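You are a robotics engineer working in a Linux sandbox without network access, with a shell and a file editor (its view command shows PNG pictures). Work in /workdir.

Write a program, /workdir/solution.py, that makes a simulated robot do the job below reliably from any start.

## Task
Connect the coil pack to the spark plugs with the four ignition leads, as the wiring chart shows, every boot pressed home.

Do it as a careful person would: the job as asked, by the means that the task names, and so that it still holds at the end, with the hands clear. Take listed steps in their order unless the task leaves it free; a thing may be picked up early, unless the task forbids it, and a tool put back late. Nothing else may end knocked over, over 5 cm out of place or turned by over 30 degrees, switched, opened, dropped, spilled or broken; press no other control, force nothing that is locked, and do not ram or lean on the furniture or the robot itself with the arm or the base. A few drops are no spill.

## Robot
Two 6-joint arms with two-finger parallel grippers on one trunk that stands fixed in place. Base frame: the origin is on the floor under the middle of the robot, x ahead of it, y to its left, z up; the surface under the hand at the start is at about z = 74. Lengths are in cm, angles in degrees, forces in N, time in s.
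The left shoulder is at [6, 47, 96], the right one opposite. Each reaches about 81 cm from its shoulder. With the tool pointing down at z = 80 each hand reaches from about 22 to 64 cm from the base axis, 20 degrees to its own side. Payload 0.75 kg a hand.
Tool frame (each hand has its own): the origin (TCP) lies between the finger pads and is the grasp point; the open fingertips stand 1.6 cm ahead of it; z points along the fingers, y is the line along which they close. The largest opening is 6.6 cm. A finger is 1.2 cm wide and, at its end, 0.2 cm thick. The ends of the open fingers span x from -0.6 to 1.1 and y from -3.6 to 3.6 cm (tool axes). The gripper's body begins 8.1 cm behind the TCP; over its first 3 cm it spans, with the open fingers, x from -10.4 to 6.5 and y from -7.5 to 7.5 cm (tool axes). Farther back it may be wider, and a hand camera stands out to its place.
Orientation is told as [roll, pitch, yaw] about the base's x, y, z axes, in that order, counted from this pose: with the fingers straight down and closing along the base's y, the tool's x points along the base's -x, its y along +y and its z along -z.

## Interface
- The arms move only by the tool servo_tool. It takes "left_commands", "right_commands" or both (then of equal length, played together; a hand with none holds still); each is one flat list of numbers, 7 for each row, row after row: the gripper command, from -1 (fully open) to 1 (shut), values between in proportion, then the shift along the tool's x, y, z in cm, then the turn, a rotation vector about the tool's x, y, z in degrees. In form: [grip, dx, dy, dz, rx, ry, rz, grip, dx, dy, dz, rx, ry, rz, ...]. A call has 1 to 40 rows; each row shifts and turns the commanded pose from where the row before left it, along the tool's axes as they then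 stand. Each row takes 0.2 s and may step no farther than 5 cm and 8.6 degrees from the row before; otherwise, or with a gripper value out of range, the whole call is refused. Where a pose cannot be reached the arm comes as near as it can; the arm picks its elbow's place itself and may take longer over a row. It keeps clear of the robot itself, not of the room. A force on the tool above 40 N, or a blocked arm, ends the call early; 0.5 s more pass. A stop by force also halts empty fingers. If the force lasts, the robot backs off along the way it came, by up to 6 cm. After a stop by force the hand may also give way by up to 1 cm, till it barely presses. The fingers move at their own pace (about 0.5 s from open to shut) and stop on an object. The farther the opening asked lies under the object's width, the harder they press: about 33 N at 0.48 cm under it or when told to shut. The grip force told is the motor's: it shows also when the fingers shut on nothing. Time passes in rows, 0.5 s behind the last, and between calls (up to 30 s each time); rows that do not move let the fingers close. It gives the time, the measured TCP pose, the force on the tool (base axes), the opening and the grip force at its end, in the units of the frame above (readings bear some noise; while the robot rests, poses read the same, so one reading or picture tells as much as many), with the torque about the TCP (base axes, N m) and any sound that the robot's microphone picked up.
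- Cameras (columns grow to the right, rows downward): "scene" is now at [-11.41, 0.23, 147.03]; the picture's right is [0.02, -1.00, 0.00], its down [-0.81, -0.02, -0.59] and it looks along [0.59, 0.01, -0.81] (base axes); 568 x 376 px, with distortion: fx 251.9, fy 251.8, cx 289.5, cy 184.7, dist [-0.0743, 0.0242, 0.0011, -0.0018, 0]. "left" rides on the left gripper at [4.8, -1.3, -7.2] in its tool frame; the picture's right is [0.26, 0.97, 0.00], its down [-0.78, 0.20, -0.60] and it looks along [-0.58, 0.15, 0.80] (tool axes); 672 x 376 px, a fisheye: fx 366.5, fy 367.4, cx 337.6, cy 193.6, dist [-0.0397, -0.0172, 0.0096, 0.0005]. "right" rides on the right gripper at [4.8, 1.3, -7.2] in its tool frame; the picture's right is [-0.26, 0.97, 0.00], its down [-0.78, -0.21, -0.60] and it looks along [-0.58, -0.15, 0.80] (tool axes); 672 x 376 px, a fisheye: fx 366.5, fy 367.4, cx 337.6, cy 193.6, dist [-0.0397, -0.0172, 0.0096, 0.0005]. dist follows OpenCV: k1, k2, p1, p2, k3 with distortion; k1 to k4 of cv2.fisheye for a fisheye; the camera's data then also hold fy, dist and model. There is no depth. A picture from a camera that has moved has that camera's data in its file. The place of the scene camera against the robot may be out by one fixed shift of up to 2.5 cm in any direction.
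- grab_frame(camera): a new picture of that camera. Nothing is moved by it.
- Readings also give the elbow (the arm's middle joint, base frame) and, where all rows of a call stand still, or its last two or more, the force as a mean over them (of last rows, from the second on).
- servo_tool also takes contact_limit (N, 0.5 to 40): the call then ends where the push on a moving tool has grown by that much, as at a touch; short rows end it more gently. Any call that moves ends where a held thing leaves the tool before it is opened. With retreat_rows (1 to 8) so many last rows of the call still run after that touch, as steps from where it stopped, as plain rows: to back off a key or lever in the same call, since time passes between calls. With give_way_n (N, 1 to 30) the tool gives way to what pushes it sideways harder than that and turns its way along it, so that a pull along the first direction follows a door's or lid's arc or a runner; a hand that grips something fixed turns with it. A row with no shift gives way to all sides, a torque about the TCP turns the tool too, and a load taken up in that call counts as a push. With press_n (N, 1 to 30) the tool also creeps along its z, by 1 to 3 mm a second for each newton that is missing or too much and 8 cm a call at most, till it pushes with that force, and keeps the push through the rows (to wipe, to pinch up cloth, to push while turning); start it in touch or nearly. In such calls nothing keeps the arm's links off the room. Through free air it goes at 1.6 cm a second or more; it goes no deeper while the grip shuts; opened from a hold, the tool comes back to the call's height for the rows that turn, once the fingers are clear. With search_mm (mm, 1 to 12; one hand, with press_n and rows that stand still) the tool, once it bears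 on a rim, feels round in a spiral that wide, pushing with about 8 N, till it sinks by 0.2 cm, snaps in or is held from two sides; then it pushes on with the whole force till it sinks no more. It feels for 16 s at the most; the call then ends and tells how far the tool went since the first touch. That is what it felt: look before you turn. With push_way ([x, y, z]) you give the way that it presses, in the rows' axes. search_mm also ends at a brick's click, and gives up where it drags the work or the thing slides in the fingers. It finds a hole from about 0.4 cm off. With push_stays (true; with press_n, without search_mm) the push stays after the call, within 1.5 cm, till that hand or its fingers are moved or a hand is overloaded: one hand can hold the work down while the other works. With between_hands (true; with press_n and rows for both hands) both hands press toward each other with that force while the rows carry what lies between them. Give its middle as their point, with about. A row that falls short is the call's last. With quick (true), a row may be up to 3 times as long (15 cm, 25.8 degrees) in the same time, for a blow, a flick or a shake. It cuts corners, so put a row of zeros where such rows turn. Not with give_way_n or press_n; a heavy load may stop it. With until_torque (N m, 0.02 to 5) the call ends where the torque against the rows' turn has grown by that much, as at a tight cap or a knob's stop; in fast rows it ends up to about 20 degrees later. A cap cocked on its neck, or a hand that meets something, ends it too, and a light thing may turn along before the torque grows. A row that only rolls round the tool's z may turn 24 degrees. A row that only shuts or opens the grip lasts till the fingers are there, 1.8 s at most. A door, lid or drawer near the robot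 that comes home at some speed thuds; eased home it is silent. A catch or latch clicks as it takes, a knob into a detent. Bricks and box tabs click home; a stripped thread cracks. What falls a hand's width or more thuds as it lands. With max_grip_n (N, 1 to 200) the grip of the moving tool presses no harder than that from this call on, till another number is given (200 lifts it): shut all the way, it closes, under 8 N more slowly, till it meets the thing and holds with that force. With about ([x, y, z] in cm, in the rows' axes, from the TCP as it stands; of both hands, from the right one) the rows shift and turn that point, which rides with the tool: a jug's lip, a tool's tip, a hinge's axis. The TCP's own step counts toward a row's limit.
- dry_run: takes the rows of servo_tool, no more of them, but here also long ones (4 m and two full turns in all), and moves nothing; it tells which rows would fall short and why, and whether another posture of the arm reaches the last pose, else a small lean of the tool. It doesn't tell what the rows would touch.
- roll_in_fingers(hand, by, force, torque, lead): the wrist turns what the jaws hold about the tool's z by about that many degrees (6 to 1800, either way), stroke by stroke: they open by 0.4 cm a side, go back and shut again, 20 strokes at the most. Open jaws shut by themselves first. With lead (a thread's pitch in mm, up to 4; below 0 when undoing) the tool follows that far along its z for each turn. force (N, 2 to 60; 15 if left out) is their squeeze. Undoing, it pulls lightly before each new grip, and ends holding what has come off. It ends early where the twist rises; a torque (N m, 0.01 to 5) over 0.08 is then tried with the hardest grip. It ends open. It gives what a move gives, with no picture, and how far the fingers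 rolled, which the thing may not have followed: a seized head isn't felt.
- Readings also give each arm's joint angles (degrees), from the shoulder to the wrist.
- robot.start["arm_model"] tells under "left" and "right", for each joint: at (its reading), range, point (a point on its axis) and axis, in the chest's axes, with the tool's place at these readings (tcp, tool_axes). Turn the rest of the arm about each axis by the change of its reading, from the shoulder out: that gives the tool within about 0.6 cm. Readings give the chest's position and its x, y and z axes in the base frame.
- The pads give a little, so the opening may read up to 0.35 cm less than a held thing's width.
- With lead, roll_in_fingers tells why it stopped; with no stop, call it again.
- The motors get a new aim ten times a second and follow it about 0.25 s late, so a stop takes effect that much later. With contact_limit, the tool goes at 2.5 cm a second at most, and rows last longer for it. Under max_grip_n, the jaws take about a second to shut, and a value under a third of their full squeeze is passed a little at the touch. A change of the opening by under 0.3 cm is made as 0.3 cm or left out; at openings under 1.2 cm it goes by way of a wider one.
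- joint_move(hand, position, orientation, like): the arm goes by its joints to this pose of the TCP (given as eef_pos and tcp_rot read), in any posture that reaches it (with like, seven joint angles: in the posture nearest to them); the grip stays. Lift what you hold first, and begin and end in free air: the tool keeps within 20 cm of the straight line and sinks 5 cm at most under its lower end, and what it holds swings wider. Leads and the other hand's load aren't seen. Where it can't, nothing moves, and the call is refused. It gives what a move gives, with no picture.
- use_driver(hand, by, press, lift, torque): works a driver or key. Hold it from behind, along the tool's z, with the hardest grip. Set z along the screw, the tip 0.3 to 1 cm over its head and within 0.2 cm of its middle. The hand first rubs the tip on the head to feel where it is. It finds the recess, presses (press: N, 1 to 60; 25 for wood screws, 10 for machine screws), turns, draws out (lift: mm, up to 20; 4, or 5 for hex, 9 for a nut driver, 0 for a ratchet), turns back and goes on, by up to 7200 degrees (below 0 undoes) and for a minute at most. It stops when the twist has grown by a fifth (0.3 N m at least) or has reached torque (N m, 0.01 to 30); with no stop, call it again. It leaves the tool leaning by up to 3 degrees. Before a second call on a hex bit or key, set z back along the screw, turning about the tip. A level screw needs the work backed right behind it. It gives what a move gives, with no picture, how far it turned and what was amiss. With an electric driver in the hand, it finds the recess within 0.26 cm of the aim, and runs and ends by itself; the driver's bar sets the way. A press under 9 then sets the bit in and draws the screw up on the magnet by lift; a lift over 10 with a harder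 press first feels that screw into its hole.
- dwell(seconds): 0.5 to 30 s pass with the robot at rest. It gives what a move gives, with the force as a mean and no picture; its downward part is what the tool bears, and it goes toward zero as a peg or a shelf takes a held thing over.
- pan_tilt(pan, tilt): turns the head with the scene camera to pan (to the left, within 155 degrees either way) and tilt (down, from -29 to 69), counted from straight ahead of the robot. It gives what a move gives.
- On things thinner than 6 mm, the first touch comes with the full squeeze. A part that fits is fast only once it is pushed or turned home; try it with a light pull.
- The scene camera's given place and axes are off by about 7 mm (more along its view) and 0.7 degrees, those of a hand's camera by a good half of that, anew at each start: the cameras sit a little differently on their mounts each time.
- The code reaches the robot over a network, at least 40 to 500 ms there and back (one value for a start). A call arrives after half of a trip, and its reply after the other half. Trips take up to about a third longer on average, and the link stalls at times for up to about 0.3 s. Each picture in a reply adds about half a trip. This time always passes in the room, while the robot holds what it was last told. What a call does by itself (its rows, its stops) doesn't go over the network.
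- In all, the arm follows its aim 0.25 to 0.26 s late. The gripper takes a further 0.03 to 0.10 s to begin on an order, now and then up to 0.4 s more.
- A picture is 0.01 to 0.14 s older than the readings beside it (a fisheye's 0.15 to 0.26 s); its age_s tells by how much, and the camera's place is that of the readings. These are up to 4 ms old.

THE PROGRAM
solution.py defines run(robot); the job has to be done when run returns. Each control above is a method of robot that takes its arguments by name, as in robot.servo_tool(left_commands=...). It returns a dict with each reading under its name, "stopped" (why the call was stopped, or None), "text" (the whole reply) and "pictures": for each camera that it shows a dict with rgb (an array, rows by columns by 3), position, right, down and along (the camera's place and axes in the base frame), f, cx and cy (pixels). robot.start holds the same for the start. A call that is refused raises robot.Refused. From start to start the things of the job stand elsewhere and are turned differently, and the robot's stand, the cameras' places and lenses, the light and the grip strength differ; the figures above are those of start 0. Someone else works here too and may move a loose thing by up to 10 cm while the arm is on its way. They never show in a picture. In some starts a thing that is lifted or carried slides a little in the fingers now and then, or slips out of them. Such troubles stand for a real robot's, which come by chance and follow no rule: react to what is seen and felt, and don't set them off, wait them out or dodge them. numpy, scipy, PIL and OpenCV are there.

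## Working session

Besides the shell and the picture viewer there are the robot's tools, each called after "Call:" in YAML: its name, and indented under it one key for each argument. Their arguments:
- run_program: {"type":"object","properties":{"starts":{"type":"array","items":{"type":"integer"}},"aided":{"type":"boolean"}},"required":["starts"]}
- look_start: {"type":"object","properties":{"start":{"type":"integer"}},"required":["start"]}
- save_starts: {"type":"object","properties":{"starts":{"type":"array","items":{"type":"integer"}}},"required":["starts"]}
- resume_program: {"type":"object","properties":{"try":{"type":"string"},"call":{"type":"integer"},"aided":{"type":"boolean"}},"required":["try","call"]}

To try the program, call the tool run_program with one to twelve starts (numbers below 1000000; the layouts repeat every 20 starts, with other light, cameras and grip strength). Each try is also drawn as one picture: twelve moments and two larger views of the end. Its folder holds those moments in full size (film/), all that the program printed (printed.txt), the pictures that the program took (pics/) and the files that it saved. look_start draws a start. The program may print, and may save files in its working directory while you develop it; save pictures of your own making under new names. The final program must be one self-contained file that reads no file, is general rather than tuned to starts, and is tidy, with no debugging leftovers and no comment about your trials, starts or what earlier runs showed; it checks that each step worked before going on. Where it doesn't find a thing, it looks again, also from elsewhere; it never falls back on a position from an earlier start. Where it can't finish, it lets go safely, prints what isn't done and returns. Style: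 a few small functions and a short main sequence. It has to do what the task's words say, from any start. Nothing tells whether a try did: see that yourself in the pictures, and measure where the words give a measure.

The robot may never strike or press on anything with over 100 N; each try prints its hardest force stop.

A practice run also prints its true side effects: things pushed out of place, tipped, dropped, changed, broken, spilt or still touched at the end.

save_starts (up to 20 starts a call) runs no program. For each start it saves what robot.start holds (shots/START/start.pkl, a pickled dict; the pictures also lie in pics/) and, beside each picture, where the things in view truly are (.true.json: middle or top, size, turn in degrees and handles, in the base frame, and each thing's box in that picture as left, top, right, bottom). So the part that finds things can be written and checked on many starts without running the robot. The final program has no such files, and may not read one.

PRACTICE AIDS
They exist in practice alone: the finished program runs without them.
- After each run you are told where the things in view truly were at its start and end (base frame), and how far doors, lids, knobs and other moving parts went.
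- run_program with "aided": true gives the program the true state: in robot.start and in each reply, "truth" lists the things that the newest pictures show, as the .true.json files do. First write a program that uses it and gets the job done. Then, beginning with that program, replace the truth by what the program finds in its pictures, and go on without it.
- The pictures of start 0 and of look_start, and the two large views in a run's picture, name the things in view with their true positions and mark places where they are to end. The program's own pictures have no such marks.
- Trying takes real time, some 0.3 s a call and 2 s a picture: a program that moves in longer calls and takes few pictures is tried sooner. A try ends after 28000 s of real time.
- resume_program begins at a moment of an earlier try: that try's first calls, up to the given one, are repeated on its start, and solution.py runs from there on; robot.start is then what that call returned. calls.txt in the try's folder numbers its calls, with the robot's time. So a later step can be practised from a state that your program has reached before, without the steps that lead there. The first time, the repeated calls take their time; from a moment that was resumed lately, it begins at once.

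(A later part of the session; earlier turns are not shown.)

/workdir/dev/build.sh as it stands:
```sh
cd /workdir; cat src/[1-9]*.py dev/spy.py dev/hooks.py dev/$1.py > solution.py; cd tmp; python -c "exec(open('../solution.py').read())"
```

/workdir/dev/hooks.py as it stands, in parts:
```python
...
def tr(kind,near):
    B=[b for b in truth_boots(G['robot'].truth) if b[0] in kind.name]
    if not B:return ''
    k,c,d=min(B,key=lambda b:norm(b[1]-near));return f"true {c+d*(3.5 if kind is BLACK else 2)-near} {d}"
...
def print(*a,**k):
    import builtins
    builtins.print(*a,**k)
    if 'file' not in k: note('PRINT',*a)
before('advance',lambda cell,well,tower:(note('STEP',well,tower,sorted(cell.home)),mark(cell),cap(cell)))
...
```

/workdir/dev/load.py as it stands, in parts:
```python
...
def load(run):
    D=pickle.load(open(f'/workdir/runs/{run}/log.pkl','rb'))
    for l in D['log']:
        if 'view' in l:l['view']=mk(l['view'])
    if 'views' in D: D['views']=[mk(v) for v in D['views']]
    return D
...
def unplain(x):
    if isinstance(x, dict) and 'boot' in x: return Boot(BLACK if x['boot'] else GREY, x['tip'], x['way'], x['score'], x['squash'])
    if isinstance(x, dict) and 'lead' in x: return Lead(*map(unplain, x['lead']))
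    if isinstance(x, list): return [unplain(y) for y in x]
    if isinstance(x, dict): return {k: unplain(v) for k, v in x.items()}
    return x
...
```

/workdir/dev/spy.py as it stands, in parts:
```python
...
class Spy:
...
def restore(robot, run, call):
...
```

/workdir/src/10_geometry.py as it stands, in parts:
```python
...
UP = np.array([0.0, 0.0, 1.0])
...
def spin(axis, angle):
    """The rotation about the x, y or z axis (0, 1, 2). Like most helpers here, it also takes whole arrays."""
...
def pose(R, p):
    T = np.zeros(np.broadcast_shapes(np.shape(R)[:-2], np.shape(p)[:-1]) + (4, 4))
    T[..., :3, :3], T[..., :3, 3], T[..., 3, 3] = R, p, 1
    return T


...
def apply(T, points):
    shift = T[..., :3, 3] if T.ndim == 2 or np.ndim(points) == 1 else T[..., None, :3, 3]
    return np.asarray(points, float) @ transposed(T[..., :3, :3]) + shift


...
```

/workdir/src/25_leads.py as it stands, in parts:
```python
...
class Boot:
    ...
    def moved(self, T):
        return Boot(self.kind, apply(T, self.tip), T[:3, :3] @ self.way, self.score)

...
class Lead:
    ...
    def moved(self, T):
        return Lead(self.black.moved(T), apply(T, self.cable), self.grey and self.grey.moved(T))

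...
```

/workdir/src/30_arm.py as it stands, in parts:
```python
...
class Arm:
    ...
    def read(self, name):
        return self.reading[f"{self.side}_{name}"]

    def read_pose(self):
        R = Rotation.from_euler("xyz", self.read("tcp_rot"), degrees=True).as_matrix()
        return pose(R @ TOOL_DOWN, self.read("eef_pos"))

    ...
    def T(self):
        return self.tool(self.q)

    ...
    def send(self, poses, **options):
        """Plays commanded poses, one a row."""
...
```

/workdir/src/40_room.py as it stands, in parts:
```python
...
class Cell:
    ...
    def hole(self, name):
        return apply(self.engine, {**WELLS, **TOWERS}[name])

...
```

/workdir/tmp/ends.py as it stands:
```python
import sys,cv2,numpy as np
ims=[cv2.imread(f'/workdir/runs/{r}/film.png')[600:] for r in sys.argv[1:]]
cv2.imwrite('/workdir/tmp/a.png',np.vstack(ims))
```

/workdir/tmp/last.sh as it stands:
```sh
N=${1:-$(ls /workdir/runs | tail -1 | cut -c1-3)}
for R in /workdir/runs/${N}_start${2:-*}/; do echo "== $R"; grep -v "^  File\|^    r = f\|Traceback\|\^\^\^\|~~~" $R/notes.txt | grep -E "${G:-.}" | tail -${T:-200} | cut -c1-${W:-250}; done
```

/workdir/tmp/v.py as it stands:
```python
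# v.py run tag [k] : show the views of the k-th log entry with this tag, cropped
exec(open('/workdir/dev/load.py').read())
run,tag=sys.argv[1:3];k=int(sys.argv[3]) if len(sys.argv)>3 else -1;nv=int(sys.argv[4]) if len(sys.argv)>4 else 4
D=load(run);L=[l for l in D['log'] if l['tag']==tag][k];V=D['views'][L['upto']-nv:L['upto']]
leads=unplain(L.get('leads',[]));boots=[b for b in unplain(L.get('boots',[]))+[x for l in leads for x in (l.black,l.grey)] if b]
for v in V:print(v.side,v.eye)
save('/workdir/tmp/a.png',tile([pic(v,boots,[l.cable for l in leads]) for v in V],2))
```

```bash
cd /workdir; cat > dev/press.py <<'E'
CASES=dict(A=('028_start4',116,'2',0),B=('025_start3',403,'1',0),C=('028_start6',528,'B',0),D=('028_start13',132,'2',0))
RUN,CALL,NAME,SIDE=CASES['A']
VAR=dict(twist=4,r=0,give=0)
def wig(arm,held,force,R0,twist,r,give):
    R,p=arm.aim[:3,:3],arm.aim[:3,3]
    c=apply(arm.aim,held.middle)
    ph=np.r_[[0]*3,np.arange(1,17)*45,[0]*2]
    Rs=spin(2,twist*np.sin(np.radians(ph)))@R0
    offs=r*spin(2,ph)[...,0]*(ph>0)[:,None]
    o=dict(give_way_n=give) if give else {}
    try: arm.send(pose(Rs,c+offs-Rs@held.middle),press_n=force,push_way=(-UP@R).tolist(),**o)
    except Trouble as t: print(str(t)[:90])
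    arm.aim=arm.read_pose()
    return "snap" in arm.heard
def run(robot):
    D=pickle.load(open(f'/workdir/runs/{RUN}/log.pkl','rb'))
    robot=Spy(robot);cell=restore(robot,RUN,max(k for k in D['states'] if k<=CALL));robot.n=CALL;arm=cell.arms[SIDE];arm.opening=0;arm.aim=arm.read_pose();hole=cell.hole(NAME)
    m=[l for l in D['log'] if l['tag']=='measure' and l['n']<=CALL][-1];v=D['views'][m['upto']-3]
    held=unplain(m['boots'])[0].moved(inv(v['tool']))
    def show(tag): print(tag,apply(arm.T,held.tip)-hole,'grip',apply(arm.T,held.middle)-hole,arm.T[:3,:3]@held.way,arm.read('contact_force'),tr(held.kind,hole))
    show('start');R0=arm.aim[:3,:3].copy()
    for f in (10,13,16,19,22,25,28,30):
        s=wig(arm,held,f,arm.aim[:3,:3] if VAR.get('drift',1) else R0,VAR['twist'],VAR['r'],VAR['give'])
        show(f'{f} {s}')
        if f==10: print(arm.reading['text'][:900])
        if s:break
E
sed -i "s/if 'file' not in k: note('PRINT',\*a)/if 'file' not in k: note('PRINT',*a)/" dev/hooks.py; sh dev/build.sh press
```

```text
(no output)
```

Call:
resume_program:
  try: "028_start4"
  call: 116
  aided: true

```text
start 4: the program ran to its end; ended at 277 s after 11 calls; force stops 3, the hardest at 40 N; side effects: ht plug is still touched; picture: runs/029_start4/film.png
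truly, at the start (base frame, cm): blue ignition lead middle [57.9, 30.0, 74.6]; long black boot middle [44.9, 33.8, 75.3], turned -96.0 degrees; short grey boot middle [46.3, 28.8, 74.8], turned -96.0 degrees; blue ignition lead middle [59.2, 18.0, 74.6]; long black boot middle [45.9, 20.8, 75.3], turned -92.0 degrees; short grey boot middle [47.6, 16.0, 74.8], turned -92.0 degrees; blue ignition lead middle [57.4, -31.1, 74.8]; long black boot middle [44.3, -27.9, 75.3], turned -94.0 degrees; short grey boot middle [45.8, -32.8, 74.8], turned -93.0 degrees; blue ignition lead middle [45.3, -45.7, 74.6]; long black boot middle [32.3, -42.1, 75.3], turned -95.0 degrees; short grey boot middle [33.7, -47.0, 74.8], turned -95.0 degrees
truly, at the end (base frame, cm): blue ignition lead middle [53.8, -3.9, 94.8]; long black boot middle [53.0, -1.5, 81.4], turned -100.0 degrees; short grey boot middle [52.6, -5.5, 83.5], turned -106.0 degrees; blue ignition lead middle [59.2, 18.0, 74.6]; long black boot middle [45.9, 20.8, 75.3], turned -92.0 degrees; short grey boot middle [47.6, 16.0, 74.9], turned -92.0 degrees; blue ignition lead middle [57.4, -31.1, 74.8]; long black boot middle [44.3, -27.9, 75.3], turned -94.0 degrees; short grey boot middle [45.8, -32.8, 74.8], turned -93.0 degrees; blue ignition lead middle [45.3, -45.7, 74.6]; long black boot middle [32.3, -42.1, 75.3], turned -95.0 degrees; short grey boot middle [33.7, -47.0, 74.8], turned -95.0 degrees; wiring chart middle [74.1, -15.2, 87.5], turned -98.0 degrees
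start [ 0.08 -0.06 -2.68] grip [ 0.08 -0.11  3.47] [-0.    0.01 -1.  ] [0.3, 0.3, 4.9] true [-0.09 -0.25 -2.5 ] [-0.02  0.01 -1.  ]
10 False [ 0.12 -0.1  -2.89] grip [ 0.1  -0.14  3.26] [ 0.    0.01 -1.  ] [-6.9, 9.4, 12.3] true [-0.09 -0.25 -2.7 ] [-0.02  0.01 -1.  ]
time: 248.2
left_eef_pos: [52.12, -0.86, 85.3]
left_tcp_rot: [-0.8, -63.8, -24.6]
left_contact_force: [-6.9, 9.4, 12.3]
left_mean force: [-6.84, 9.56, 11.17]
left_wrist_torque: [-0.01, -0.18, -0.18]
left_width: 2.43
left_grasp_force: 33.3
left_joint angles: [53.3, 47.1, 0.0, 79.6, -105.8, 25.8, 120.9]
left_elbow: [21.61, 26.11, 112.1]
right_eef_pos: [57.02, -10.52, 95.44]
right_tcp_rot: [-28.7, -4.8, 167.4]
right_contact_force: [-4.8, -1.9, -0.9]
right_mean force: [-4.06, -2.62, -0.28]
right_wrist_torque: [0.05, 0.02, -0.07]
right_width: 6.61
right_grasp_force: 0.1
right_joint angles: [28.0, 51.3, 0.0, 33.4, 24.7, 79.8, -139.2]
right_elbow: [29.89, -34.2, 110.11]
left joints allow a turn about the tool's z of: [290.0, -50.0]
chest position: [-0.03, 0.01, 95.98]
chest axes: [[1.0, 0.0, 0.0002], [0.0, 1.0, -0.0001], [-0.0002, 0.0001, 1.0]]
head pan, tilt: [0.0, 52.1]
13 False [ 0.24 -0.18 -3.04] grip [ 0.14 -0.18  3.11] [ 0.01 -0.   -1.  ] [-7.5, 9.6, 14.6] true [-0.09 -0.26 -2.8 ] [-0.02  0.01 -1.  ]
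16 False [ 0.43 -0.29 -3.24] grip [ 0.28 -0.24  2.91] [ 0.02 -0.01 -1.  ] [-8.0, 11.7, 16.4] true [-0.09 -0.26 -3.  ] [-0.02  0.   -1.  ]
19 False [ 0.61 -0.41 -3.55] grip [ 0.41 -0.33  2.6 ] [ 0.03 -0.01 -1.  ] [-12.8, 15.1, 21.5] true [-0.09 -0.26 -3.2 ] [-0.02  0.   -1.  ]
22 False [ 0.78 -0.44 -3.93] grip [ 0.54 -0.34  2.22] [ 0.04 -0.02 -1.  ] [-14.1, 16.8, 25.2] true [-0.09 -0.26 -3.5 ] [-0.02  0.   -1.  ]
the left arm was stopped (stopped in row 4 (left hand): the force on the tool passed its l
25 False [ 0.79 -0.4  -3.96] grip [ 0.52 -0.3   2.18] [ 0.04 -0.02 -1.  ] [-4.1, 2.9, 7.5] true [-0.09 -0.26 -3.6 ] [-0.02  0.   -1.  ]
the left arm was stopped (stopped in row 5 (left hand): the force on the tool passed its l
28 False [ 1.06 -0.42 -3.99] grip [ 0.58 -0.28  2.14] [ 0.08 -0.02 -1.  ] [-2.9, 4.9, 7.3] true [-0.09 -0.26 -3.6 ] [-0.02  0.   -1.  ]
the left arm was stopped (stopped in row 5 (left hand): the force on the tool passed its l
30 False [ 1.33 -0.52 -4.  ] grip [ 0.64 -0.33  2.1 ] [ 0.11 -0.03 -0.99] [-3.6, 3.8, 8.1] true [-0.09 -0.26 -3.6 ] [-0.02  0.   -1.  ]
```

```bash
cd /workdir; sed -i "s/^VAR=.*/VAR=dict(twist=4,r=0,give=1)/; s/pose(Rs,c+offs-Rs@held.middle)/pose(Rs,p+offs)/; /arm.reading\['text'\]/d" dev/press.py; sh dev/build.sh press
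```

```text
(no output)
```

Call:
resume_program:
  try: "028_start4"
  call: 116
  aided: true

```text
start 4: the program ran to its end; ended at 269 s after 5 calls; force stops 0; side effects: ht plug is still touched; picture: runs/030_start4/film.png
truly, at the start (base frame, cm): blue ignition lead middle [57.9, 30.0, 74.6]; long black boot middle [44.9, 33.8, 75.3], turned -96.0 degrees; short grey boot middle [46.3, 28.8, 74.8], turned -96.0 degrees; blue ignition lead middle [59.2, 18.0, 74.6]; long black boot middle [45.9, 20.8, 75.3], turned -92.0 degrees; short grey boot middle [47.6, 16.0, 74.8], turned -92.0 degrees; blue ignition lead middle [57.4, -31.1, 74.8]; long black boot middle [44.3, -27.9, 75.3], turned -94.0 degrees; short grey boot middle [45.8, -32.8, 74.8], turned -93.0 degrees; blue ignition lead middle [45.3, -45.7, 74.6]; long black boot middle [32.3, -42.1, 75.3], turned -95.0 degrees; short grey boot middle [33.7, -47.0, 74.8], turned -95.0 degrees
truly, at the end (base frame, cm): blue ignition lead middle [53.6, -2.7, 94.2]; long black boot middle [53.0, -1.5, 80.2], turned -99.0 degrees; short grey boot middle [52.5, -5.3, 83.5], turned -110.0 degrees; blue ignition lead middle [59.2, 18.0, 74.6]; long black boot middle [45.9, 20.8, 75.3], turned -92.0 degrees; blue ignition lead middle [57.4, -31.1, 74.8]; long black boot middle [44.3, -27.9, 75.3], turned -94.0 degrees; short grey boot middle [45.8, -32.8, 74.8], turned -93.0 degrees; blue ignition lead middle [45.3, -45.7, 74.6]; long black boot middle [32.3, -42.1, 75.3], turned -95.0 degrees; short grey boot middle [33.7, -47.0, 74.8], turned -95.0 degrees; wiring chart middle [74.1, -15.2, 87.5], turned -98.0 degrees
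start [ 0.08 -0.06 -2.68] grip [ 0.08 -0.11  3.47] [-0.    0.01 -1.  ] [0.3, 0.3, 4.9] true [-0.09 -0.25 -2.5 ] [-0.02  0.01 -1.  ]
10 False [-0.06  0.02 -2.87] grip [ 0.04 -0.14  3.28] [-0.02  0.03 -1.  ] [-2.7, 5.5, 11.0] true [-0.09 -0.25 -2.7 ] [-0.02  0.01 -1.  ]
13 False [-0.1   0.04 -3.02] grip [ 0.01 -0.14  3.12] [-0.02  0.03 -1.  ] [-3.5, 4.0, 14.9] true [-0.09 -0.25 -2.9 ] [-0.02  0.01 -1.  ]
16 False [ 0.12 -0.08 -3.32] grip [ 0.08 -0.18  2.83] [ 0.01  0.02 -1.  ] [-3.6, 2.8, 18.3] true [-0.09 -0.25 -3.1 ] [-0.02  0.01 -1.  ]
19 False [ 0.27 -0.16 -4.71] grip [ 0.04 -0.1   1.43] [ 0.04 -0.01 -1.  ] [-4.8, 8.8, 20.1] true [-0.09 -0.26 -4.5 ] [-0.02  0.01 -1.  ]
22 True [ 0.65 -0.45 -5.2 ] grip [ 0.23 -0.22  0.93] [ 0.07 -0.04 -1.  ] [-1.6, 6.9, 25.2] true [-0.03 -0.27 -4.8 ] [-0.  0. -1.]
```

```bash
cd /workdir; sed -i "s/^VAR=.*/VAR=dict(twist=4,r=0,give=1,drift=0)/" dev/press.py; sh dev/build.sh press
```

```text
(no output)
```

Call:
resume_program:
  try: "028_start4"
  call: 116
  aided: true

```text
start 4: the program ran to its end; ended at 269 s after 5 calls; force stops 0; side effects: ht plug is still touched; picture: runs/031_start4/film.png
truly, at the start (base frame, cm): blue ignition lead middle [57.9, 30.0, 74.6]; long black boot middle [44.9, 33.8, 75.3], turned -96.0 degrees; short grey boot middle [46.3, 28.8, 74.8], turned -96.0 degrees; blue ignition lead middle [59.2, 18.0, 74.6]; long black boot middle [45.9, 20.8, 75.3], turned -92.0 degrees; short grey boot middle [47.6, 16.0, 74.8], turned -92.0 degrees; blue ignition lead middle [57.4, -31.1, 74.8]; long black boot middle [44.3, -27.9, 75.3], turned -94.0 degrees; short grey boot middle [45.8, -32.8, 74.8], turned -93.0 degrees; blue ignition lead middle [45.3, -45.7,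 74.6]; long black boot middle [32.3, -42.1, 75.3], turned -95.0 degrees; short grey boot middle [33.7, -47.0, 74.8], turned -95.0 degrees
truly, at the end (base frame, cm): blue ignition lead middle [53.5, -2.7, 94.2]; long black boot middle [53.0, -1.5, 80.2], turned -100.0 degrees; short grey boot middle [52.5, -5.3, 83.5], turned -112.0 degrees; blue ignition lead middle [59.2, 18.0, 74.6]; long black boot middle [45.9, 20.8, 75.3], turned -92.0 degrees; blue ignition lead middle [57.4, -31.1, 74.8]; long black boot middle [44.3, -27.9, 75.3], turned -94.0 degrees; short grey boot middle [45.8, -32.8, 74.8], turned -93.0 degrees; blue ignition lead middle [45.3, -45.7, 74.6]; long black boot middle [32.3, -42.1, 75.3], turned -95.0 degrees; short grey boot middle [33.7, -47.0, 74.8], turned -95.0 degrees; wiring chart middle [74.1, -15.2, 87.5], turned -98.0 degrees
start [ 0.08 -0.06 -2.68] grip [ 0.08 -0.11  3.47] [-0.    0.01 -1.  ] [0.3, 0.3, 4.9] true [-0.09 -0.25 -2.5 ] [-0.02  0.01 -1.  ]
10 False [-0.04  0.01 -2.87] grip [ 0.02 -0.14  3.28] [-0.01  0.03 -1.  ] [-2.9, 5.1, 12.0] true [-0.09 -0.25 -2.7 ] [-0.02  0.01 -1.  ]
13 False [ 0.02 -0.02 -3.03] grip [ 0.03 -0.15  3.12] [-0.    0.02 -1.  ] [-4.7, 7.1, 13.6] true [-0.09 -0.25 -2.8 ] [-0.02  0.01 -1.  ]
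16 False [ 0.1  -0.05 -3.29] grip [ 0.02 -0.14  2.86] [ 0.01  0.01 -1.  ] [-3.1, 5.3, 15.9] true [-0.09 -0.25 -3.1 ] [-0.02  0.01 -1.  ]
19 False [ 0.1  -0.05 -4.52] grip [ 0.05 -0.15  1.63] [ 0.01  0.02 -1.  ] [-4.8, 8.8, 20.7] true [-0.09 -0.25 -4.3 ] [-0.02  0.01 -1.  ]
22 True [ 0.35 -0.18 -5.24] grip [ 0.2  -0.19  0.91] [ 0.02  0.   -1.  ] [-1.6, 5.3, 26.3] true [-0.03 -0.27 -4.8 ] [-0.  0. -1.]
```

```bash
cd /workdir; sed -i "s/CASES\['A'\]/CASES['B']/" dev/press.py; sh dev/build.sh press
```

```text
(no output)
```

Call:
resume_program:
  try: "025_start3"
  call: 403
  aided: true

```text
start 3: the program ran to its end; ended at 779 s after 4 calls; force stops 0; side effects: ht plug is still touched; picture: runs/032_start3/film.png
truly, at the start (base frame, cm): blue ignition lead middle [48.5, 39.7, 74.6]; long black boot middle [38.6, 49.0, 75.3], turned -123.0 degrees; short grey boot middle [37.6, 44.0, 74.8], turned -124.0 degrees; blue ignition lead middle [43.8, 29.7, 74.6]; long black boot middle [30.3, 30.3, 75.3], turned -82.0 degrees; short grey boot middle [32.8, 25.8, 74.8], turned -83.0 degrees; blue ignition lead middle [41.2, -25.6, 74.6]; long black boot middle [31.1, -16.5, 75.3], turned -122.0 degrees; short grey boot middle [30.2, -21.6, 74.8], turned -122.0 degrees; blue ignition lead middle [47.3, -40.3, 74.6]; long black boot middle [36.3, -32.3, 75.3], turned -116.0 degrees; short grey boot middle [36.0, -37.5, 74.8], turned -116.0 degrees; wiring chart middle [71.4, 13.1, 87.3], turned -102.0 degrees
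truly, at the end (base frame, cm): blue ignition lead middle [41.7, 4.3, 92.4]; long black boot middle [48.0, 8.5, 80.2], turned -126.0 degrees; short grey boot middle [35.5, -0.4, 80.9], turned -129.0 degrees; blue ignition lead middle [47.1, 14.4, 94.2]; long black boot middle [48.0, 15.5, 80.2], turned -162.0 degrees; short grey boot middle [44.8, 13.8, 83.5], turned -162.0 degrees; blue ignition lead middle [44.2, -18.9, 74.6]; long black boot middle [30.7, -17.1, 75.3], turned -87.0 degrees; short grey boot middle [33.0, -22.9, 74.9], turned -83.0 degrees; blue ignition lead middle [41.0, 2.5, 92.1]; long black boot middle [48.0, 1.5, 80.2], turned -15.0 degrees; short grey boot middle [35.5, 3.1, 80.9], turned -75.0 degrees; wiring chart middle [71.4, 13.1, 87.3], turned -102.0 degrees
start [-0.03  0.06 -0.84] grip [0.05 0.07 5.31] [-0.01 -0.   -1.  ] [-2.9, -1.1, 4.4] true [-0.45  0.73 -0.9 ] [-0.01  0.03 -1.  ]
10 False [ 0.09 -0.32 -2.81] grip [ 0.09 -0.21  3.34] [-0.   -0.02 -1.  ] [-0.8, 0.6, 9.5] true [-0.43  0.57 -2.8 ] [-0.01  0.02 -1.  ]
13 False [ 0.08 -0.24 -3.19] grip [ 0.13 -0.18  2.96] [-0.01 -0.01 -1.  ] [-1.6, 0.1, 12.9] true [-0.43  0.57 -3.2 ] [-0.01  0.02 -1.  ]
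16 False [ 0.07 -0.21 -3.88] grip [ 0.12 -0.17  2.27] [-0.01 -0.01 -1.  ] [-0.9, -0.3, 14.9] true [-0.43  0.57 -3.9 ] [-0.01  0.02 -1.  ]
19 True [ 0.08 -0.24 -4.84] grip [ 0.08 -0.14  1.31] [ 0.   -0.02 -1.  ] [-0.5, 0.6, 20.8] true [-0.41  0.51 -4.8 ] [-0.  0. -1.]
```

```bash
cd /workdir; python - <<'E'
exec(open('dev/ed.py').read())
print(open('dev/ed.py').read())
E
W=200 G='STEP|PRINT|survey|plan|again|took|inspected|call|END|CAP' sh tmp/last.sh 028 9 | sed "s/; the commanded.*//" | head -70; python tmp/ends.py 028_start9 028_start19
```

```text
def sub(f,a,b,n=1):
    f='/workdir/'+f;s=open(f).read();assert a in s,(f,a);open(f,'w').write(s.replace(a,b) if n==0 else s.replace(a,b,n))
def redef(f,start,new,end=None):
    """replace from the text `start` up to the next top-level (or same-indent) definition"""
    import re
    f='/workdir/'+f;s=open(f).read();i=s.index(start);ind=len(start)-len(start.lstrip(' '))
    if end: j=s.index(end,i+1)
    else:
        m=re.compile(r'\n\n+(?= {0,%d}\S)'%ind).search(s,i);j=m.start()+1 if m else len(s)
    open(f,'w').write(s[:i]+new+s[j:])

== /workdir/runs/028_start9/
#58 t115 c9 STEP 2 D []
#77 t156 c23  survey 8 [black [44.2 20.2 75.1] [-0.98 -0.21 -0.  ] s0.91 ->  grey [48.6 16.1 74.6] [-0.97 -0.23 -0.04] s0.55 n37 top75] False
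#77 t156 c23  survey 8 [black [38.5 38.6 75.2] [-0.91  0.42 -0.  ] s0.85 ->  grey [39.6 32.8 74.7] [-0.91  0.41 -0.  ] s0.76 n37 top75] False
#77 t156 c23  plan left 4.2 head -135 pitch 64 q[20. 55. 63. 25. 75. 20.] [0.93 0.   0.37] 1.2
#77 t156 c23  plan left 0.5 head 155 pitch 62 q[18. 47. 81. -3. 79. -5.] [0.88 0.   0.47] 0.7
#80 t170 c24  again 9 [-0.06 -0.01 -0.03] [-0.   -0.01  0.03] 1.01
#84 t176 c24  took [-0.03 -0.03 -0.11] w 1.6 33.1
#111 t221 c25    call servo_tool {'press_n': 13, 'give_way_n': 1} {'stopped': 'stopped in row 20 (left hand): the force on the tool passed its limit at 41 N (the readings are from after the stop); the
#113 t227 c25    call servo_tool {'press_n': 17, 'give_way_n': 1} {'heard': 'snap'} 
#140 t281 c32  inspected 2 19 [black [53.5 -2.  76.7] [ 0. -0. -1.] s0.52 ->  grey [53.1 -5.7 81.5] [ 0.05  0.05 -1.  ] s0.66 n37 top102]
#140 t281 c32 STEP 2 D ['2']
#140 t281 c32  plan left 3.3 head -25 pitch 29 q[ 56.  55.  63. -80.  27.  90.] [0.87 0.   0.5 ] 0.7
#140 t281 c32  plan right 0.2 head 66 pitch 34 q[  33.   41.   88.   90.   28. -112.] [0.8 0.  0.6] 0.7
#143 t287 c32  again 20 [-0.21  0.04 -0.15] [-0.01 -0.04 -0.  ] 0.84
#149 t294 c32  took [-0.15  0.12 -0.13] w 1.56 33.1
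#181 t343 c35    call servo_tool {'press_n': 13, 'give_way_n': 1} {'heard': 'snap'} 
#203 t398 c41 STEP 3 C ['2', 'D']
#222 t433 c55  survey 34 [black [ 36.7 -39.4  75. ] [-0.99 -0.11 -0.  ] s0.99 ->  grey [ 40.6 -43.8  74.6] [-1.   -0.1   0.01] s0.61 n37 top75] False
#222 t433 c55  survey 34 [black [ 41.6 -31.3  74.9] [-0.98 -0.18  0.  ] s0.86 ->  grey [ 45.7 -35.4  74.5] [-0.99 -0.17  0.  ] s0.73 n36 top75] False
#222 t433 c55  plan right 2.1 head -173 pitch 51 q[11. 53. 75.  3. 91.  4.] [0.78 0.   0.63] 1.2
#222 t433 c55  plan right 41.9 head 178 pitch 67 q[18. 52. 70.  8. 80.  4.] [0.93 0.   0.37] 1.2
#225 t445 c55  again 35 [-0.12  0.03 -0.14] [0.   0.   0.03] 1.03
#230 t451 c56  took [-0.14  0.08 -0.04] w 1.6 33.0
#258 t505 c58    call servo_tool {'press_n': 17, 'give_way_n': 1} {'heard': 'snap'} 
#285 t559 c67  inspected 3 45 [black [53.5 -9.  76.7] [ 0.01  0.   -1.  ] s0.54 ->  grey [57.1 -9.2 81.3] [-0.04  0.09 -1.  ] s0.39 n37 top102]
#285 t559 c67 STEP 3 C ['2', '3', 'D']
#285 t559 c67  plan left inf 
#285 t559 c67  plan right 2.0 head 87 pitch 38 q[ 23.  53.  61.  59.  56. -91.] [0.73 0.   0.68] 0.7
#288 t565 c68  again 46 [-0.08  0.02 -0.1 ] [-0.01 -0.02 -0.  ] 0.78
#301 t578 c68  took [-0.3  -0.14 -0.66] w 1.02 33.1
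#329 t629 c70    call servo_tool {'press_n': 13, 'give_way_n': 1} {'heard': 'snap'} 
#350 t675 c79 STEP 1 B ['2', '3', 'C', 'D']
#369 t717 c92  survey 60 [black [45.  17.5 75.3] [-0.98  0.19  0.01] s0.95 ->  grey [49.2 13.2 75.2] [-0.94 -0.32  0.09] s0.69 n37 top76] False
#369 t717 c92  plan left inf 
#369 t717 c92 PRINT Setback: no boot can be taken
#389 t772 c100 STEP 1 B ['2', '3', 'C', 'D']
#409 t813 c113  survey 71 [black [45.  17.6 75.3] [-0.98  0.19  0.02] s0.97 ->  grey [49.1 13.3 75. ] [-0.94 -0.32  0.08] s0.67 n37 top76] False
#409 t813 c113  plan left inf 
#409 t813 c113 PRINT Setback: no boot can be taken
#429 t871 c122 STEP 1 B ['2', '3', 'C', 'D']
#448 t910 c136  survey 82 [black [44.9 17.5 75.2] [-0.98  0.18  0.01] s0.90 ->  grey [49.2 13.2 75.2] [-0.94 -0.32  0.09] s0.62 n38 top76] False
#448 t910 c136  plan left inf 
#448 t910 c136 PRINT Setback: no boot can be taken
#468 t964 c147 STEP 1 B ['2', '3', 'C', 'D']
#487 t1000 c162  survey 93 [black [45.  17.5 75.3] [-0.98  0.19  0.02] s0.87 ->  grey [49.1 13.2 75.2] [-0.94 -0.32  0.09] s0.56 n37 top76] False
#487 t1000 c162  plan left inf 
#487 t1000 c162 PRINT Setback: no boot can be taken
#507 t1063 c171 STEP 1 B ['2', '3', 'C', 'D']
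#526 t1097 c184  survey 104 [black [45.  17.7 75.2] [-0.98  0.2   0.02] s1.00 ->  grey [49.2 13.2 75.2] [-0.94 -0.34  0.1 ] s0.62 n37 top76] False
#526 t1097 c184  plan left inf 
#526 t1097 c184 PRINT Setback: no boot can be taken
#546 t1150 c193 STEP 1 B ['2', '3', 'C', 'D']
#565 t1190 c207  survey 115 [black [45.  17.5 75.3] [-0.98  0.19  0.01] s0.84 ->  grey [49.1 13.2 75. ] [-0.94 -0.32  0.07] s0.65 n38 top76] False
#565 t1190 c207  plan left inf 
#565 t1190 c207 PRINT Setback: no boot can be taken
#585 t1243 c217 STEP 1 B ['2', '3', 'C', 'D']
#604 t1281 c230  survey 126 [black [44.9 17.6 75.3] [-0.98  0.19  0.02] s0.91 ->  grey [49.1 13.2 75. ] [-0.94 -0.33  0.05] s0.64 n37 top76] False
#604 t1281 c230  plan left inf 
#604 t1281 c230 PRINT Setback: no boot can be taken
#624 t1341 c239 STEP 4 A ['2', '3', 'C', 'D']
#643 t1385 c249  survey 137 [black [ 42.  -30.2  75.2] [-0.98 -0.19  0.  ] s0.79 ->  grey [ 45.6 -34.9  74.6] [-0.98 -0.18  0.01] s0.65 n37 top75] False
#643 t1385 c250  plan right 2.4 head 179 pitch 67 q[19. 53. 67.  8. 81.  5.] [0.93 0.   0.37] 0.7
#646 t1392 c250  again 138 [-0.22  0.01 -0.22] [-0.    0.01  0.02] 0.93
#655 t1401 c250  took [-0.27  0.01  0.05] w 1.6 33.3
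#685 t1462 c252    call servo_tool {'press_n': 21, 'give_way_n': 1} {'stopped': 'stopped in row 15 (right hand): the force on the tool passed its limit at 40 N (the readings are from after the stop); 
#731 t1567 c274  inspected 4 154 [black [ 53.5 -16.   76.7] [ 0.  0. -1.] s0.57 ->  grey [ 57.  -17.1  81.5] [-0.    0.1  -0.99] s0.54 n37 top102]
#731 t1567 c274 STEP 4 A ['2', '3', '4', 'C', 'D']
#731 t1567 c274  plan left inf 
#731 t1567 c274  plan right 0.5 head 94 pitch 37 q[  14.   50.   66.   59.   66. -107.] [0.73 0.   0.68] 0.7
```

View /workdir/tmp/a.png

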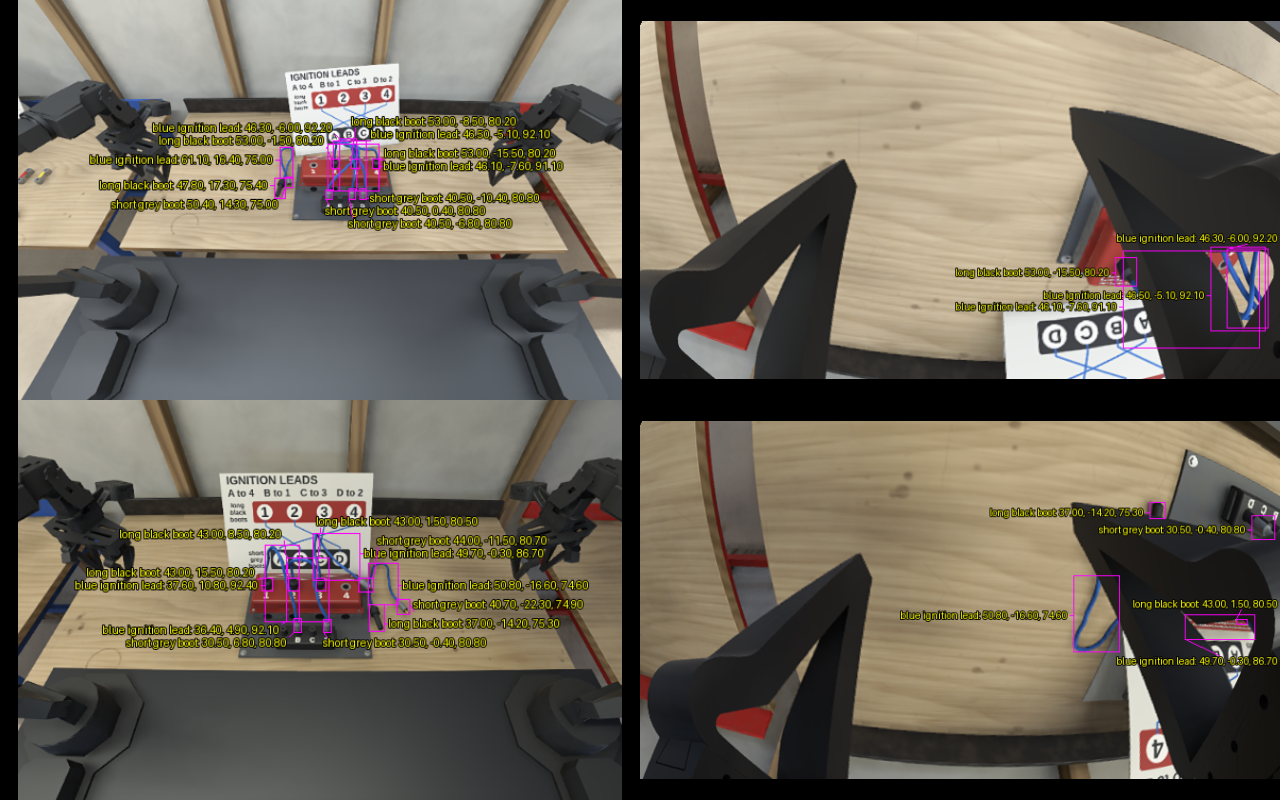

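```bash
cd /workdir; W=190 G='STEP|PRINT|survey|plan|again|took|inspected|call|END|CAP|route|carried' sh tmp/last.sh 028 0 | sed "s/; the commanded.*//" | head -60; python tmp/v.py 028_start0 survey 0 4
```

```text
== /workdir/runs/028_start0/
#58 t107 c8 STEP 2 D []
#77 t144 c22  survey 8 [black [29.4 43.7 75. ] [-0.91  0.41 -0.01] s0.95 ->  grey [29.7 26.9 74.6] [-1.   -0.04  0.01] s0.60 n38 top75] True
#77 t144 c22  survey 8 [black [26.4 31.6 75.1] [-1.   -0.04  0.01] s0.90 ->  grey [29.7 26.9 74.6] [-1.   -0.04  0.01] s0.60 n37 top75] True
#77 t144 c23  plan left 51.6 head 156 pitch 62 q[ 14.  34. 110.  -5.  63.  -6.] [0.88 0.   0.47] 0.7
#77 t144 c23  plan left 51.6 head -178 pitch 61 q[ 22.  35. 109.  13.  63.  16.] [0.88 0.   0.47] 0.7
#80 t155 c23  again 9 [-0.08 -0.02 -0.03] [ 0.   -0.    0.04] 1.04
#88 t164 c23  took [-0.1  -0.04  0.07] w 1.6 32.8
#89 t166 c23   route left 32 clear [4.17 9.15 3.65] ease 24 strain 0.0 top 92 roll 0.0 0.4
#91 t175 c23  carried head -24 pitch 29 q[  59.   27.  105. -105.   31.  126.] [-0.19  0.42  1.61] w 1.6
#115 t220 c25    call servo_tool {'press_n': 21, 'give_way_n': 1} {'stopped': 'stopped in row 21 (left hand): the force on the tool passed its limit at 40 N (the readings are from after the 
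#143 t286 c33  inspected 2 19 [black [43.4  3.7 76.8] [ 0. -0. -1.] s0.54 -> None n37 top89]
#143 t286 c33 STEP 2 D ['2']
#143 t286 c33 PRINT Setback: the short grey boot is not in sight
#168 t335 c41  inspected 2 26 [black [43.4  3.7 76.8] [ 0. -0. -1.] s0.55 -> None n37 top89]
#168 t335 c41 STEP 2 D ['2']
#168 t335 c41 PRINT Setback: the short grey boot is not in sight
#193 t379 c48  inspected 2 33 [black [43.4  3.7 76.8] [ 0.  0. -1.] s0.55 ->  grey [49.6 22.4 75.6] [-0.31  0.92 -0.24] s0.57 n37 top89]
#193 t379 c48 STEP 2 D ['2']
#193 t379 c48  plan left 6.3 head 139 pitch 81 q[ 32.  55.  57.  -1.  77. -40.] [0.93 0.   0.37] 0.7
#193 t379 c48  plan right inf 
#196 t384 c48  again 34 [-0.12  0.11 -0.09] [0.01 0.   0.  ] 0.94
#207 t394 c48  took [-0.15  0.16 -0.1 ] w 1.53 32.9
#208 t395 c49   route left 55 clear [1.45 1.8  2.53] ease 9 strain 0.0 top 88 roll -0.1 0.7
#211 t410 c49  carried head -49 pitch 23 q[  71.   34.  110. -143.   35.  157.] [0.17 0.62 1.71] w 1.53
#230 t438 c53    call servo_tool {} {} ["left hand out of reach, approached as far as the arm can: row 1 (row 1: the arm would meet the robot's body; short by 1.5 cm and 1.0 degrees)"]
#231 t438 c53 PRINT Setback: the left arm was stopped (out of reach)
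#273 t548 c65  inspected 2 50 [black [43.4  3.7 76.8] [ 0.01 -0.01 -1.  ] s0.59 ->  grey [44.6 14.2 82.1] [-0.3   0.95 -0.13] s0.69 n37 top92]
#273 t548 c65 STEP 2 D ['2']
#273 t548 c65  plan left 44.3 head 63 pitch 69 q[ 50.  51.  54. -19.  83. -15.] [0.93 0.   0.37] 1.2
#273 t548 c65  plan right inf 
#276 t553 c66  again 51 [-0.11  0.01 -0.06] [-0.    0.    0.03] 0.72
#289 t565 c66  took [-0.02 -0.08  0.15] w 1.29 32.6
#290 t566 c67   route left 48 clear [1.87 3.02 2.22] ease 9 strain 0.0 top 89 roll 0.0 0.8
#293 t579 c67  carried head -49 pitch 23 q[  71.   33.  111. -144.   35.  158.] [0.24 0.73 1.74] w 1.43
#311 t612 c71    call servo_tool {} {} ["left hand out of reach, approached as far as the arm can: row 1 (row 1: the arm would meet the robot's body; short by 0.4 cm and 1.0 degrees)"]
#312 t613 c71 PRINT Setback: the left arm was stopped (out of reach)
#316 t619 c71    call servo_tool {} {} ["left hand out of reach, approached as far as the arm can: row 1 (row 1: the arm would meet the robot's body; short by 1.0 cm and 2.0 degrees)"]
#353 t701 c81  inspected 2 67 [black [43.4  3.7 76.8] [ 0.01  0.   -1.  ] s0.54 ->  grey [36.2 12.9 79.9] [-0.39  0.71 -0.59] s0.75 n37 top95]
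#353 t701 c81 STEP 2 D ['2']
#353 t701 c82  plan left 1.0 head 40 pitch 69 q[ 58.  37.  83. -24.  64.  24.] [0.8 0.  0.6] 0.7
#353 t701 c82  plan right 3.3 head 41 pitch 65 q[ 64.  56.  48. -12.  53. 112.] [0.8 0.  0.6] 1.2
#356 t705 c82  again 68 [-0.1  -0.03 -0.05] [0.   0.01 0.01] 0.86
#365 t714 c82  took [0.19 0.48 0.31] w 1.02 33.2
#366 t715 c83   route left 26 clear [1.29 5.05 3.65] ease 22 strain 0.0 top 91 roll -0.0 0.6
#368 t723 c83  carried head -4 pitch 37 q[ 80.  45.  75. -61.  62. 107.] [0.14 0.38 1.81] w 1.39
#391 t756 c85    call servo_tool {'press_n': 13, 'give_way_n': 1} {'heard': 'snap'} 
#395 t764 c85    call servo_tool {'contact_limit': 24} {'stopped': "stopped in row 2 (left hand): the force on the tool changed by as much as was asked
#396 t765 c85 PRINT Setback: the left arm was stopped (stopped in row 2 (left hand): the force on the tool changed by as much as was asked
#420 t819 c92 STEP 3 C ['2', 'D']
#439 t853 c110  survey 82 [black [ 26.6 -24.3  75.2] [-0.96 -0.29 -0.01] s1.08 ->  grey [ 31.3 -28.   74.8] [-0.96 -0.29  0.  ] s0.63 n37 top75] False
#439 t853 c110  survey 82 [black [ 19.8 -28.9  75.1] [-1.    0.04 -0.01] s0.88 ->  grey [ 22.9 -33.8  74.7] [-1.    0.04 -0.02] s0.70 n37 top75] False
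#439 t853 c110  plan right 11.9 head -176 pitch 68 q[ 36.  36. 101.  13.  63.  10.] [0.93 0.   0.37] 1.2
#439 t853 c111  plan right 11.9 head 178 pitch 69 q[ 32.  25. 125.  16.  49.  22.] [0.93 0.   0.37] 1.2
#442 t867 c111  again 83 [ 0.04  0.01 -0.07] [0.   0.01 0.01] 0.88
#446 t872 c111  took [ 0.07  0.03 -0.06] w 1.6 32.8
#447 t874 c111   route right 41 clear [4.5  9.33 3.65] ease 17 strain 0.0 top 94 roll -0.4 0.0
#450 t886 c111  carried head 35 pitch 23 q[  57.   26.  111. -137.   30.  150.] [-0.27 -0.27  1.81] w 1.6
#479 t937 c114    call servo_tool {'press_n': 28, 'give_way_n': 1} {'stopped': 'stopped in row 11 (right hand): the force on the tool passed its limit at 40 N (the readings are from after th
#481 t941 c114    call servo_tool {'press_n': 30, 'give_way_n': 1} {'stopped': 'stopped in row 14 (right hand): the force on the tool passed its limit at 43 N (the readings are from after th
left [55.4  53.41 93.41]
left [68.03 41.49 92.89]
left [26.69 26.33 93.5 ]
left [25.94 40.12 93.17]
```

View /workdir/tmp/a.png

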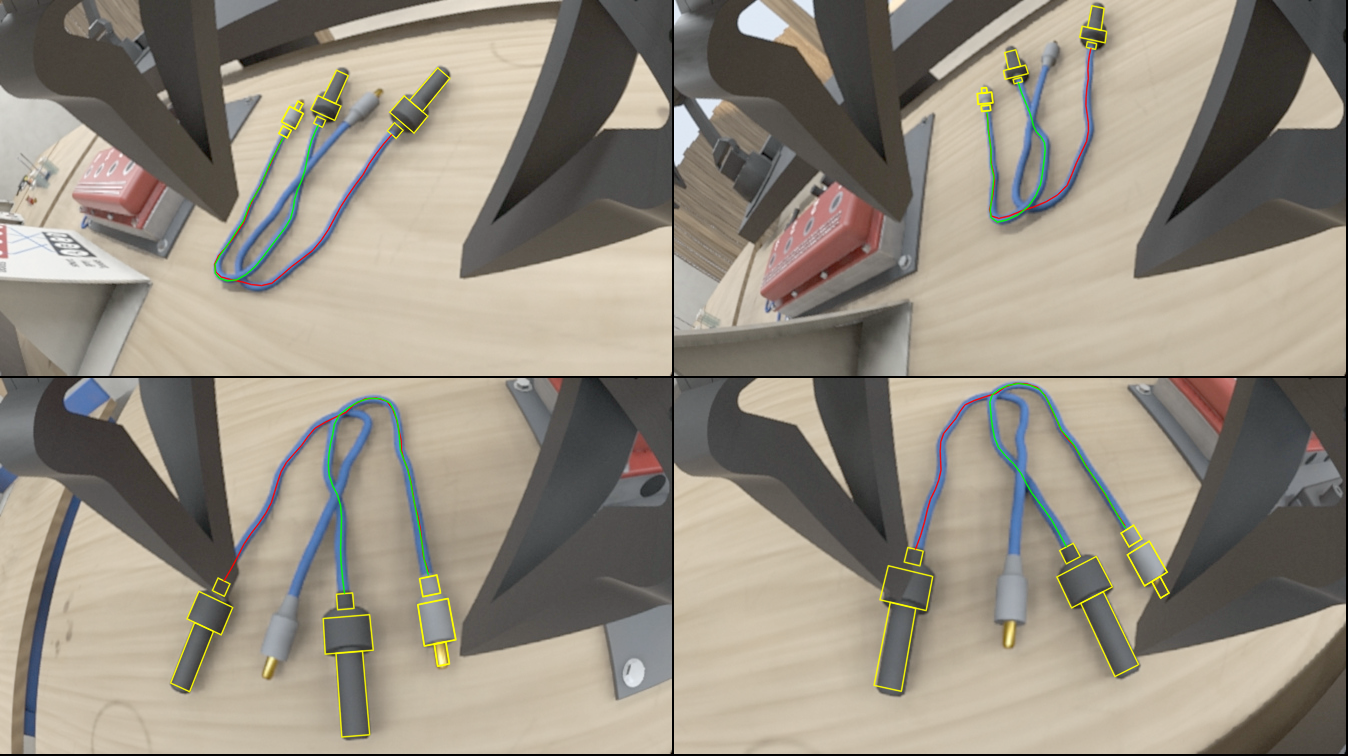

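```bash
cd /workdir; W=190 G='STEP|PRINT|survey|plan|again|took|inspected|call|END|CAP|route|carried' sh tmp/last.sh 028 6 | sed "s/; the commanded.*//" | sed -n 14,75p; python tmp/v.py 028_start6 survey 1 4
```

```text
#146 t279 c36  plan left 1.2 head -7 pitch 34 q[ 68.  51.  66. -66.  52.  97.] [0.8 0.  0.6] 0.7
#146 t279 c36  plan right 0.2 head 27 pitch 34 q[  58.   31.  107. -110.   27.  131.] [0.8 0.  0.6] 0.7
#149 t286 c37  again 20 [-0.03  0.08 -0.12] [-0.03 -0.01 -0.  ] 0.76
#154 t291 c37  took [ 0.05  0.25 -0.13] w 1.0 32.7
#155 t293 c37   route right 12 clear [2.14 5.05 2.41] ease 12 strain 0.0 top 89 roll 0.0 0.1
#157 t298 c37  carried head 25 pitch 37 q[  71.   17.  128. -101.   35.  135.] [-0.23 -0.23  2.11] w 1.0
#183 t340 c39    call servo_tool {'press_n': 21, 'give_way_n': 1} {'heard': 'snap'} 
#204 t393 c45 STEP 3 C ['2', 'D']
#223 t434 c59  survey 34 [black [ 29.6 -48.   75.2] [-0.71 -0.7   0.  ] s1.06 ->  grey [ 35.1 -48.6  74.8] [-0.73 -0.68  0.01] s0.73 n37 top75] True
#223 t434 c59  survey 34 [black [ 22.6 -27.2  75.1] [-0.98  0.17 -0.02] s0.80 ->  grey [ 25.3 -31.5  74.6] [-0.97  0.24 -0.07] s0.51 n37 top75] True
#223 t434 c59  plan right 51.7 head -135 pitch 51 q[ 19.  38. 109. -17.  70. -15.] [0.78 0.   0.63] 0.7
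#223 t434 c59  plan right 52.7 head 176 pitch 52 q[ 26.  38. 108.  19.  70.  26.] [0.78 0.   0.63] 1.2
#226 t452 c60  again 35 [-0.04 -0.06 -0.12] [-0.    0.01  0.03] 1.01
#230 t457 c60  took [-0.    0.01 -0.08] w 1.59 33.1
#231 t460 c61   route right 25 clear [ 4.3  10.87  3.65] ease 27 strain 0.0 top 92 roll -0.0 0.4
#233 t468 c61  carried head 106 pitch 40 q[  29.   35.   84.   58.   62. -105.] [-0.23 -0.27  1.73] w 1.59
#258 t510 c63    call servo_tool {'press_n': 17, 'give_way_n': 1} {'heard': 'snap'} 
#294 t587 c77  inspected 3 48 [black [44.  -8.3 76.8] [ 0.  0. -1.] s0.48 ->  grey [ 29.6 -29.2  74.2] [-0.39 -0.85 -0.35] s0.60 n37 top88]
#294 t587 c77 STEP 3 C ['2', '3', 'D']
#294 t587 c77  plan left inf 
#294 t587 c77  plan right 3.4 head -68 pitch 64 q[ 54.  29. 117. -28.  52.  21.] [0.8 0.  0.6] 1.2
#297 t591 c78  again 49 [ 0.01  0.03 -0.02] [-0.01 -0.01  0.03] 0.81
#300 t595 c78    call servo_tool {} {'stopped': 'stopped in row 1 (right hand): the force on the tool passed its limit at 44 N (the readings are from after the stop)
#301 t596 c78 PRINT Setback: the right arm was stopped (stopped in row 1 (right hand): the force on the tool passed its limit at 44 N (the readings are from after the stop)
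#306 t603 c78   route right 11 clear [ 7.68  8.27 -0.04] ease 33 strain 0.0 top 104 roll -0.4 0.0
#330 t656 c88  inspected 3 56 [black [44.  -8.2 76.7] [ 0.  0. -1.] s0.54 ->  grey [58.2 -6.8 79.8] [ 0.95  0.25 -0.21] s0.55 n37 top88]
#330 t656 c88 STEP 3 C ['2', '3', 'D']
#330 t656 c88  plan left inf 
#330 t656 c88  plan right 0.9 head 44 pitch 69 q[  38.   52.   58.    3.   49. -154.] [0.87 0.   0.5 ] 0.7
#333 t665 c89  again 57 [-0.02 -0.   -0.09] [ 0.01 -0.01  0.02] 1.04
#344 t675 c89  took [-0.03  0.02  0.18] w 1.04 32.9
#345 t676 c90   route right 77 clear [1.9  3.83 1.77] ease 14 strain 0.0 top 90 roll -0.5 -0.0
#348 t695 c90  carried head -26 pitch 30 q[ 79.  43.  84. -58.  83. 128.] [-0.03 -0.31  1.87] w 1.41
#375 t731 c91    call servo_tool {'press_n': 13, 'give_way_n': 1} {'heard': 'snap'} 
#396 t776 c101 STEP 1 B ['2', '3', 'C', 'D']
#415 t818 c113  survey 71 [black [25.1 30.4 75.1] [-0.98 -0.2   0.  ] s1.01 ->  grey [29.4 26.4 74.6] [-0.98 -0.18  0.01] s0.75 n37 top75] False
#415 t818 c113  plan left 1.3 head -169 pitch 68 q[ 23.  29. 118.  15.  52.  22.] [0.93 0.   0.37] 0.7
#418 t829 c114  again 72 [-0.01 -0.04 -0.13] [-0.    0.   -0.01] 0.88
#422 t834 c114  took [ 0.   -0.16 -0.11] w 1.59 32.8
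#423 t836 c114   route left 48 clear [ 4.59 12.02  3.65] ease 26 strain 0.0 top 93 roll -0.7 -0.0
#426 t849 c114  carried head -69 pitch 23 q[  37.   27.  111.  122.   36. -142.] [-0.01  0.24  1.96] w 1.59
#452 t895 c116    call servo_tool {'press_n': 17, 'give_way_n': 1} {'heard': 'snap'} 
#488 t988 c136  inspected 1 85 [black [43.9  5.7 76.6] [ 0.01 -0.   -1.  ] s0.37 ->  grey [41.6  4.  81.5] [ 0.07  0.07 -1.  ] s0.66 n37 top102]
#488 t988 c136 STEP 1 B ['1', '2', '3', 'C', 'D']
#488 t988 c137  plan left 2.4 head -28 pitch 28 q[  61.   32.  110. -121.   34.  137.] [0.87 0.   0.5 ] 1.2
#488 t988 c137  plan right 35.9 head -9 pitch 27 q[ 73.  59.  55. -68.  73. 113.] [0.87 0.   0.5 ] 1.2
#491 t996 c137  again 86 [-0.1  -0.14 -0.2 ] [-0.04  0.03  0.  ] 0.85
#501 t1006 c137  took [-0.09 -0.16 -0.24] w 1.55 32.3
#502 t1007 c138   route left 11 clear [1.98 3.84 1.61] ease 20 strain 0.0 top 89 roll 0.0 0.2
#504 t1013 c138  carried head -35 pitch 31 q[  75.   31.  107. -105.   35.  131.] [-0.15  0.34  1.87] w 1.55
#528 t1044 c141    call servo_tool {'press_n': 7, 'give_way_n': 1} {'heard': 'snap'} 
#531 t1058 c141    call servo_tool {'press_n': 21, 'give_way_n': 1} {'stopped': 'stopped in row 13 (left hand): the force on the tool passed its limit at 40 N (the readings are from after th
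#533 t1061 c141    call servo_tool {'press_n': 25, 'give_way_n': 1} {'stopped': 'stopped in row 12 (left hand): the force on the tool passed its limit at 40 N (the readings are from after th
#535 t1065 c141    call servo_tool {'press_n': 28, 'give_way_n': 1} {'stopped': 'stopped in row 12 (left hand): the force on the tool passed its limit at 40 N (the readings are from after th
#537 t1068 c141    call servo_tool {'press_n': 30, 'give_way_n': 1} {'stopped': 'stopped in row 11 (left hand): the force on the tool passed its limit at 40 N (the readings are from after th
#539 t1071 c141    call servo_tool {'press_n': 30, 'give_way_n': 1} {} ["left hand out of reach, approached as far as the arm can: row 8 (row 8: the arm would meet the robot's body; short by
#561 t1129 c155 STEP 4 A ['1', '2', '3', 'B', 'C', 'D']
#580 t1166 c171  survey 100 [black [ 31.6 -18.5  75. ] [-0.16 -0.79 -0.59] s0.84 ->  grey [ 36.  -14.   74.8] [-0.21 -0.72 -0.66] s0.46 n37 top91] False
#580 t1166 c171  plan right 0.4 head 114 pitch 73 q[ 44.  28. 107.  24.  42. -57.] [0.93 0.   0.37] 0.7
#583 t1180 c171  again 101 [-0.14  0.04 -0.13] [ 0.01  0.   -0.01] 0.62
#588 t1186 c171  took [-0.17  0.17 -0.13] w 1.55 32.7
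#589 t1188 c171   route right 26 clear [ 4.49 11.12  2.31] ease 28 strain 0.0 top 93 roll 0.0 0.3
right [ 61.21 -48.29  88.76]
right [ 37.6  -59.87  91.19]
right [ 21.1  -28.95  91.23]
right [ 44.32 -46.38  86.78]
```

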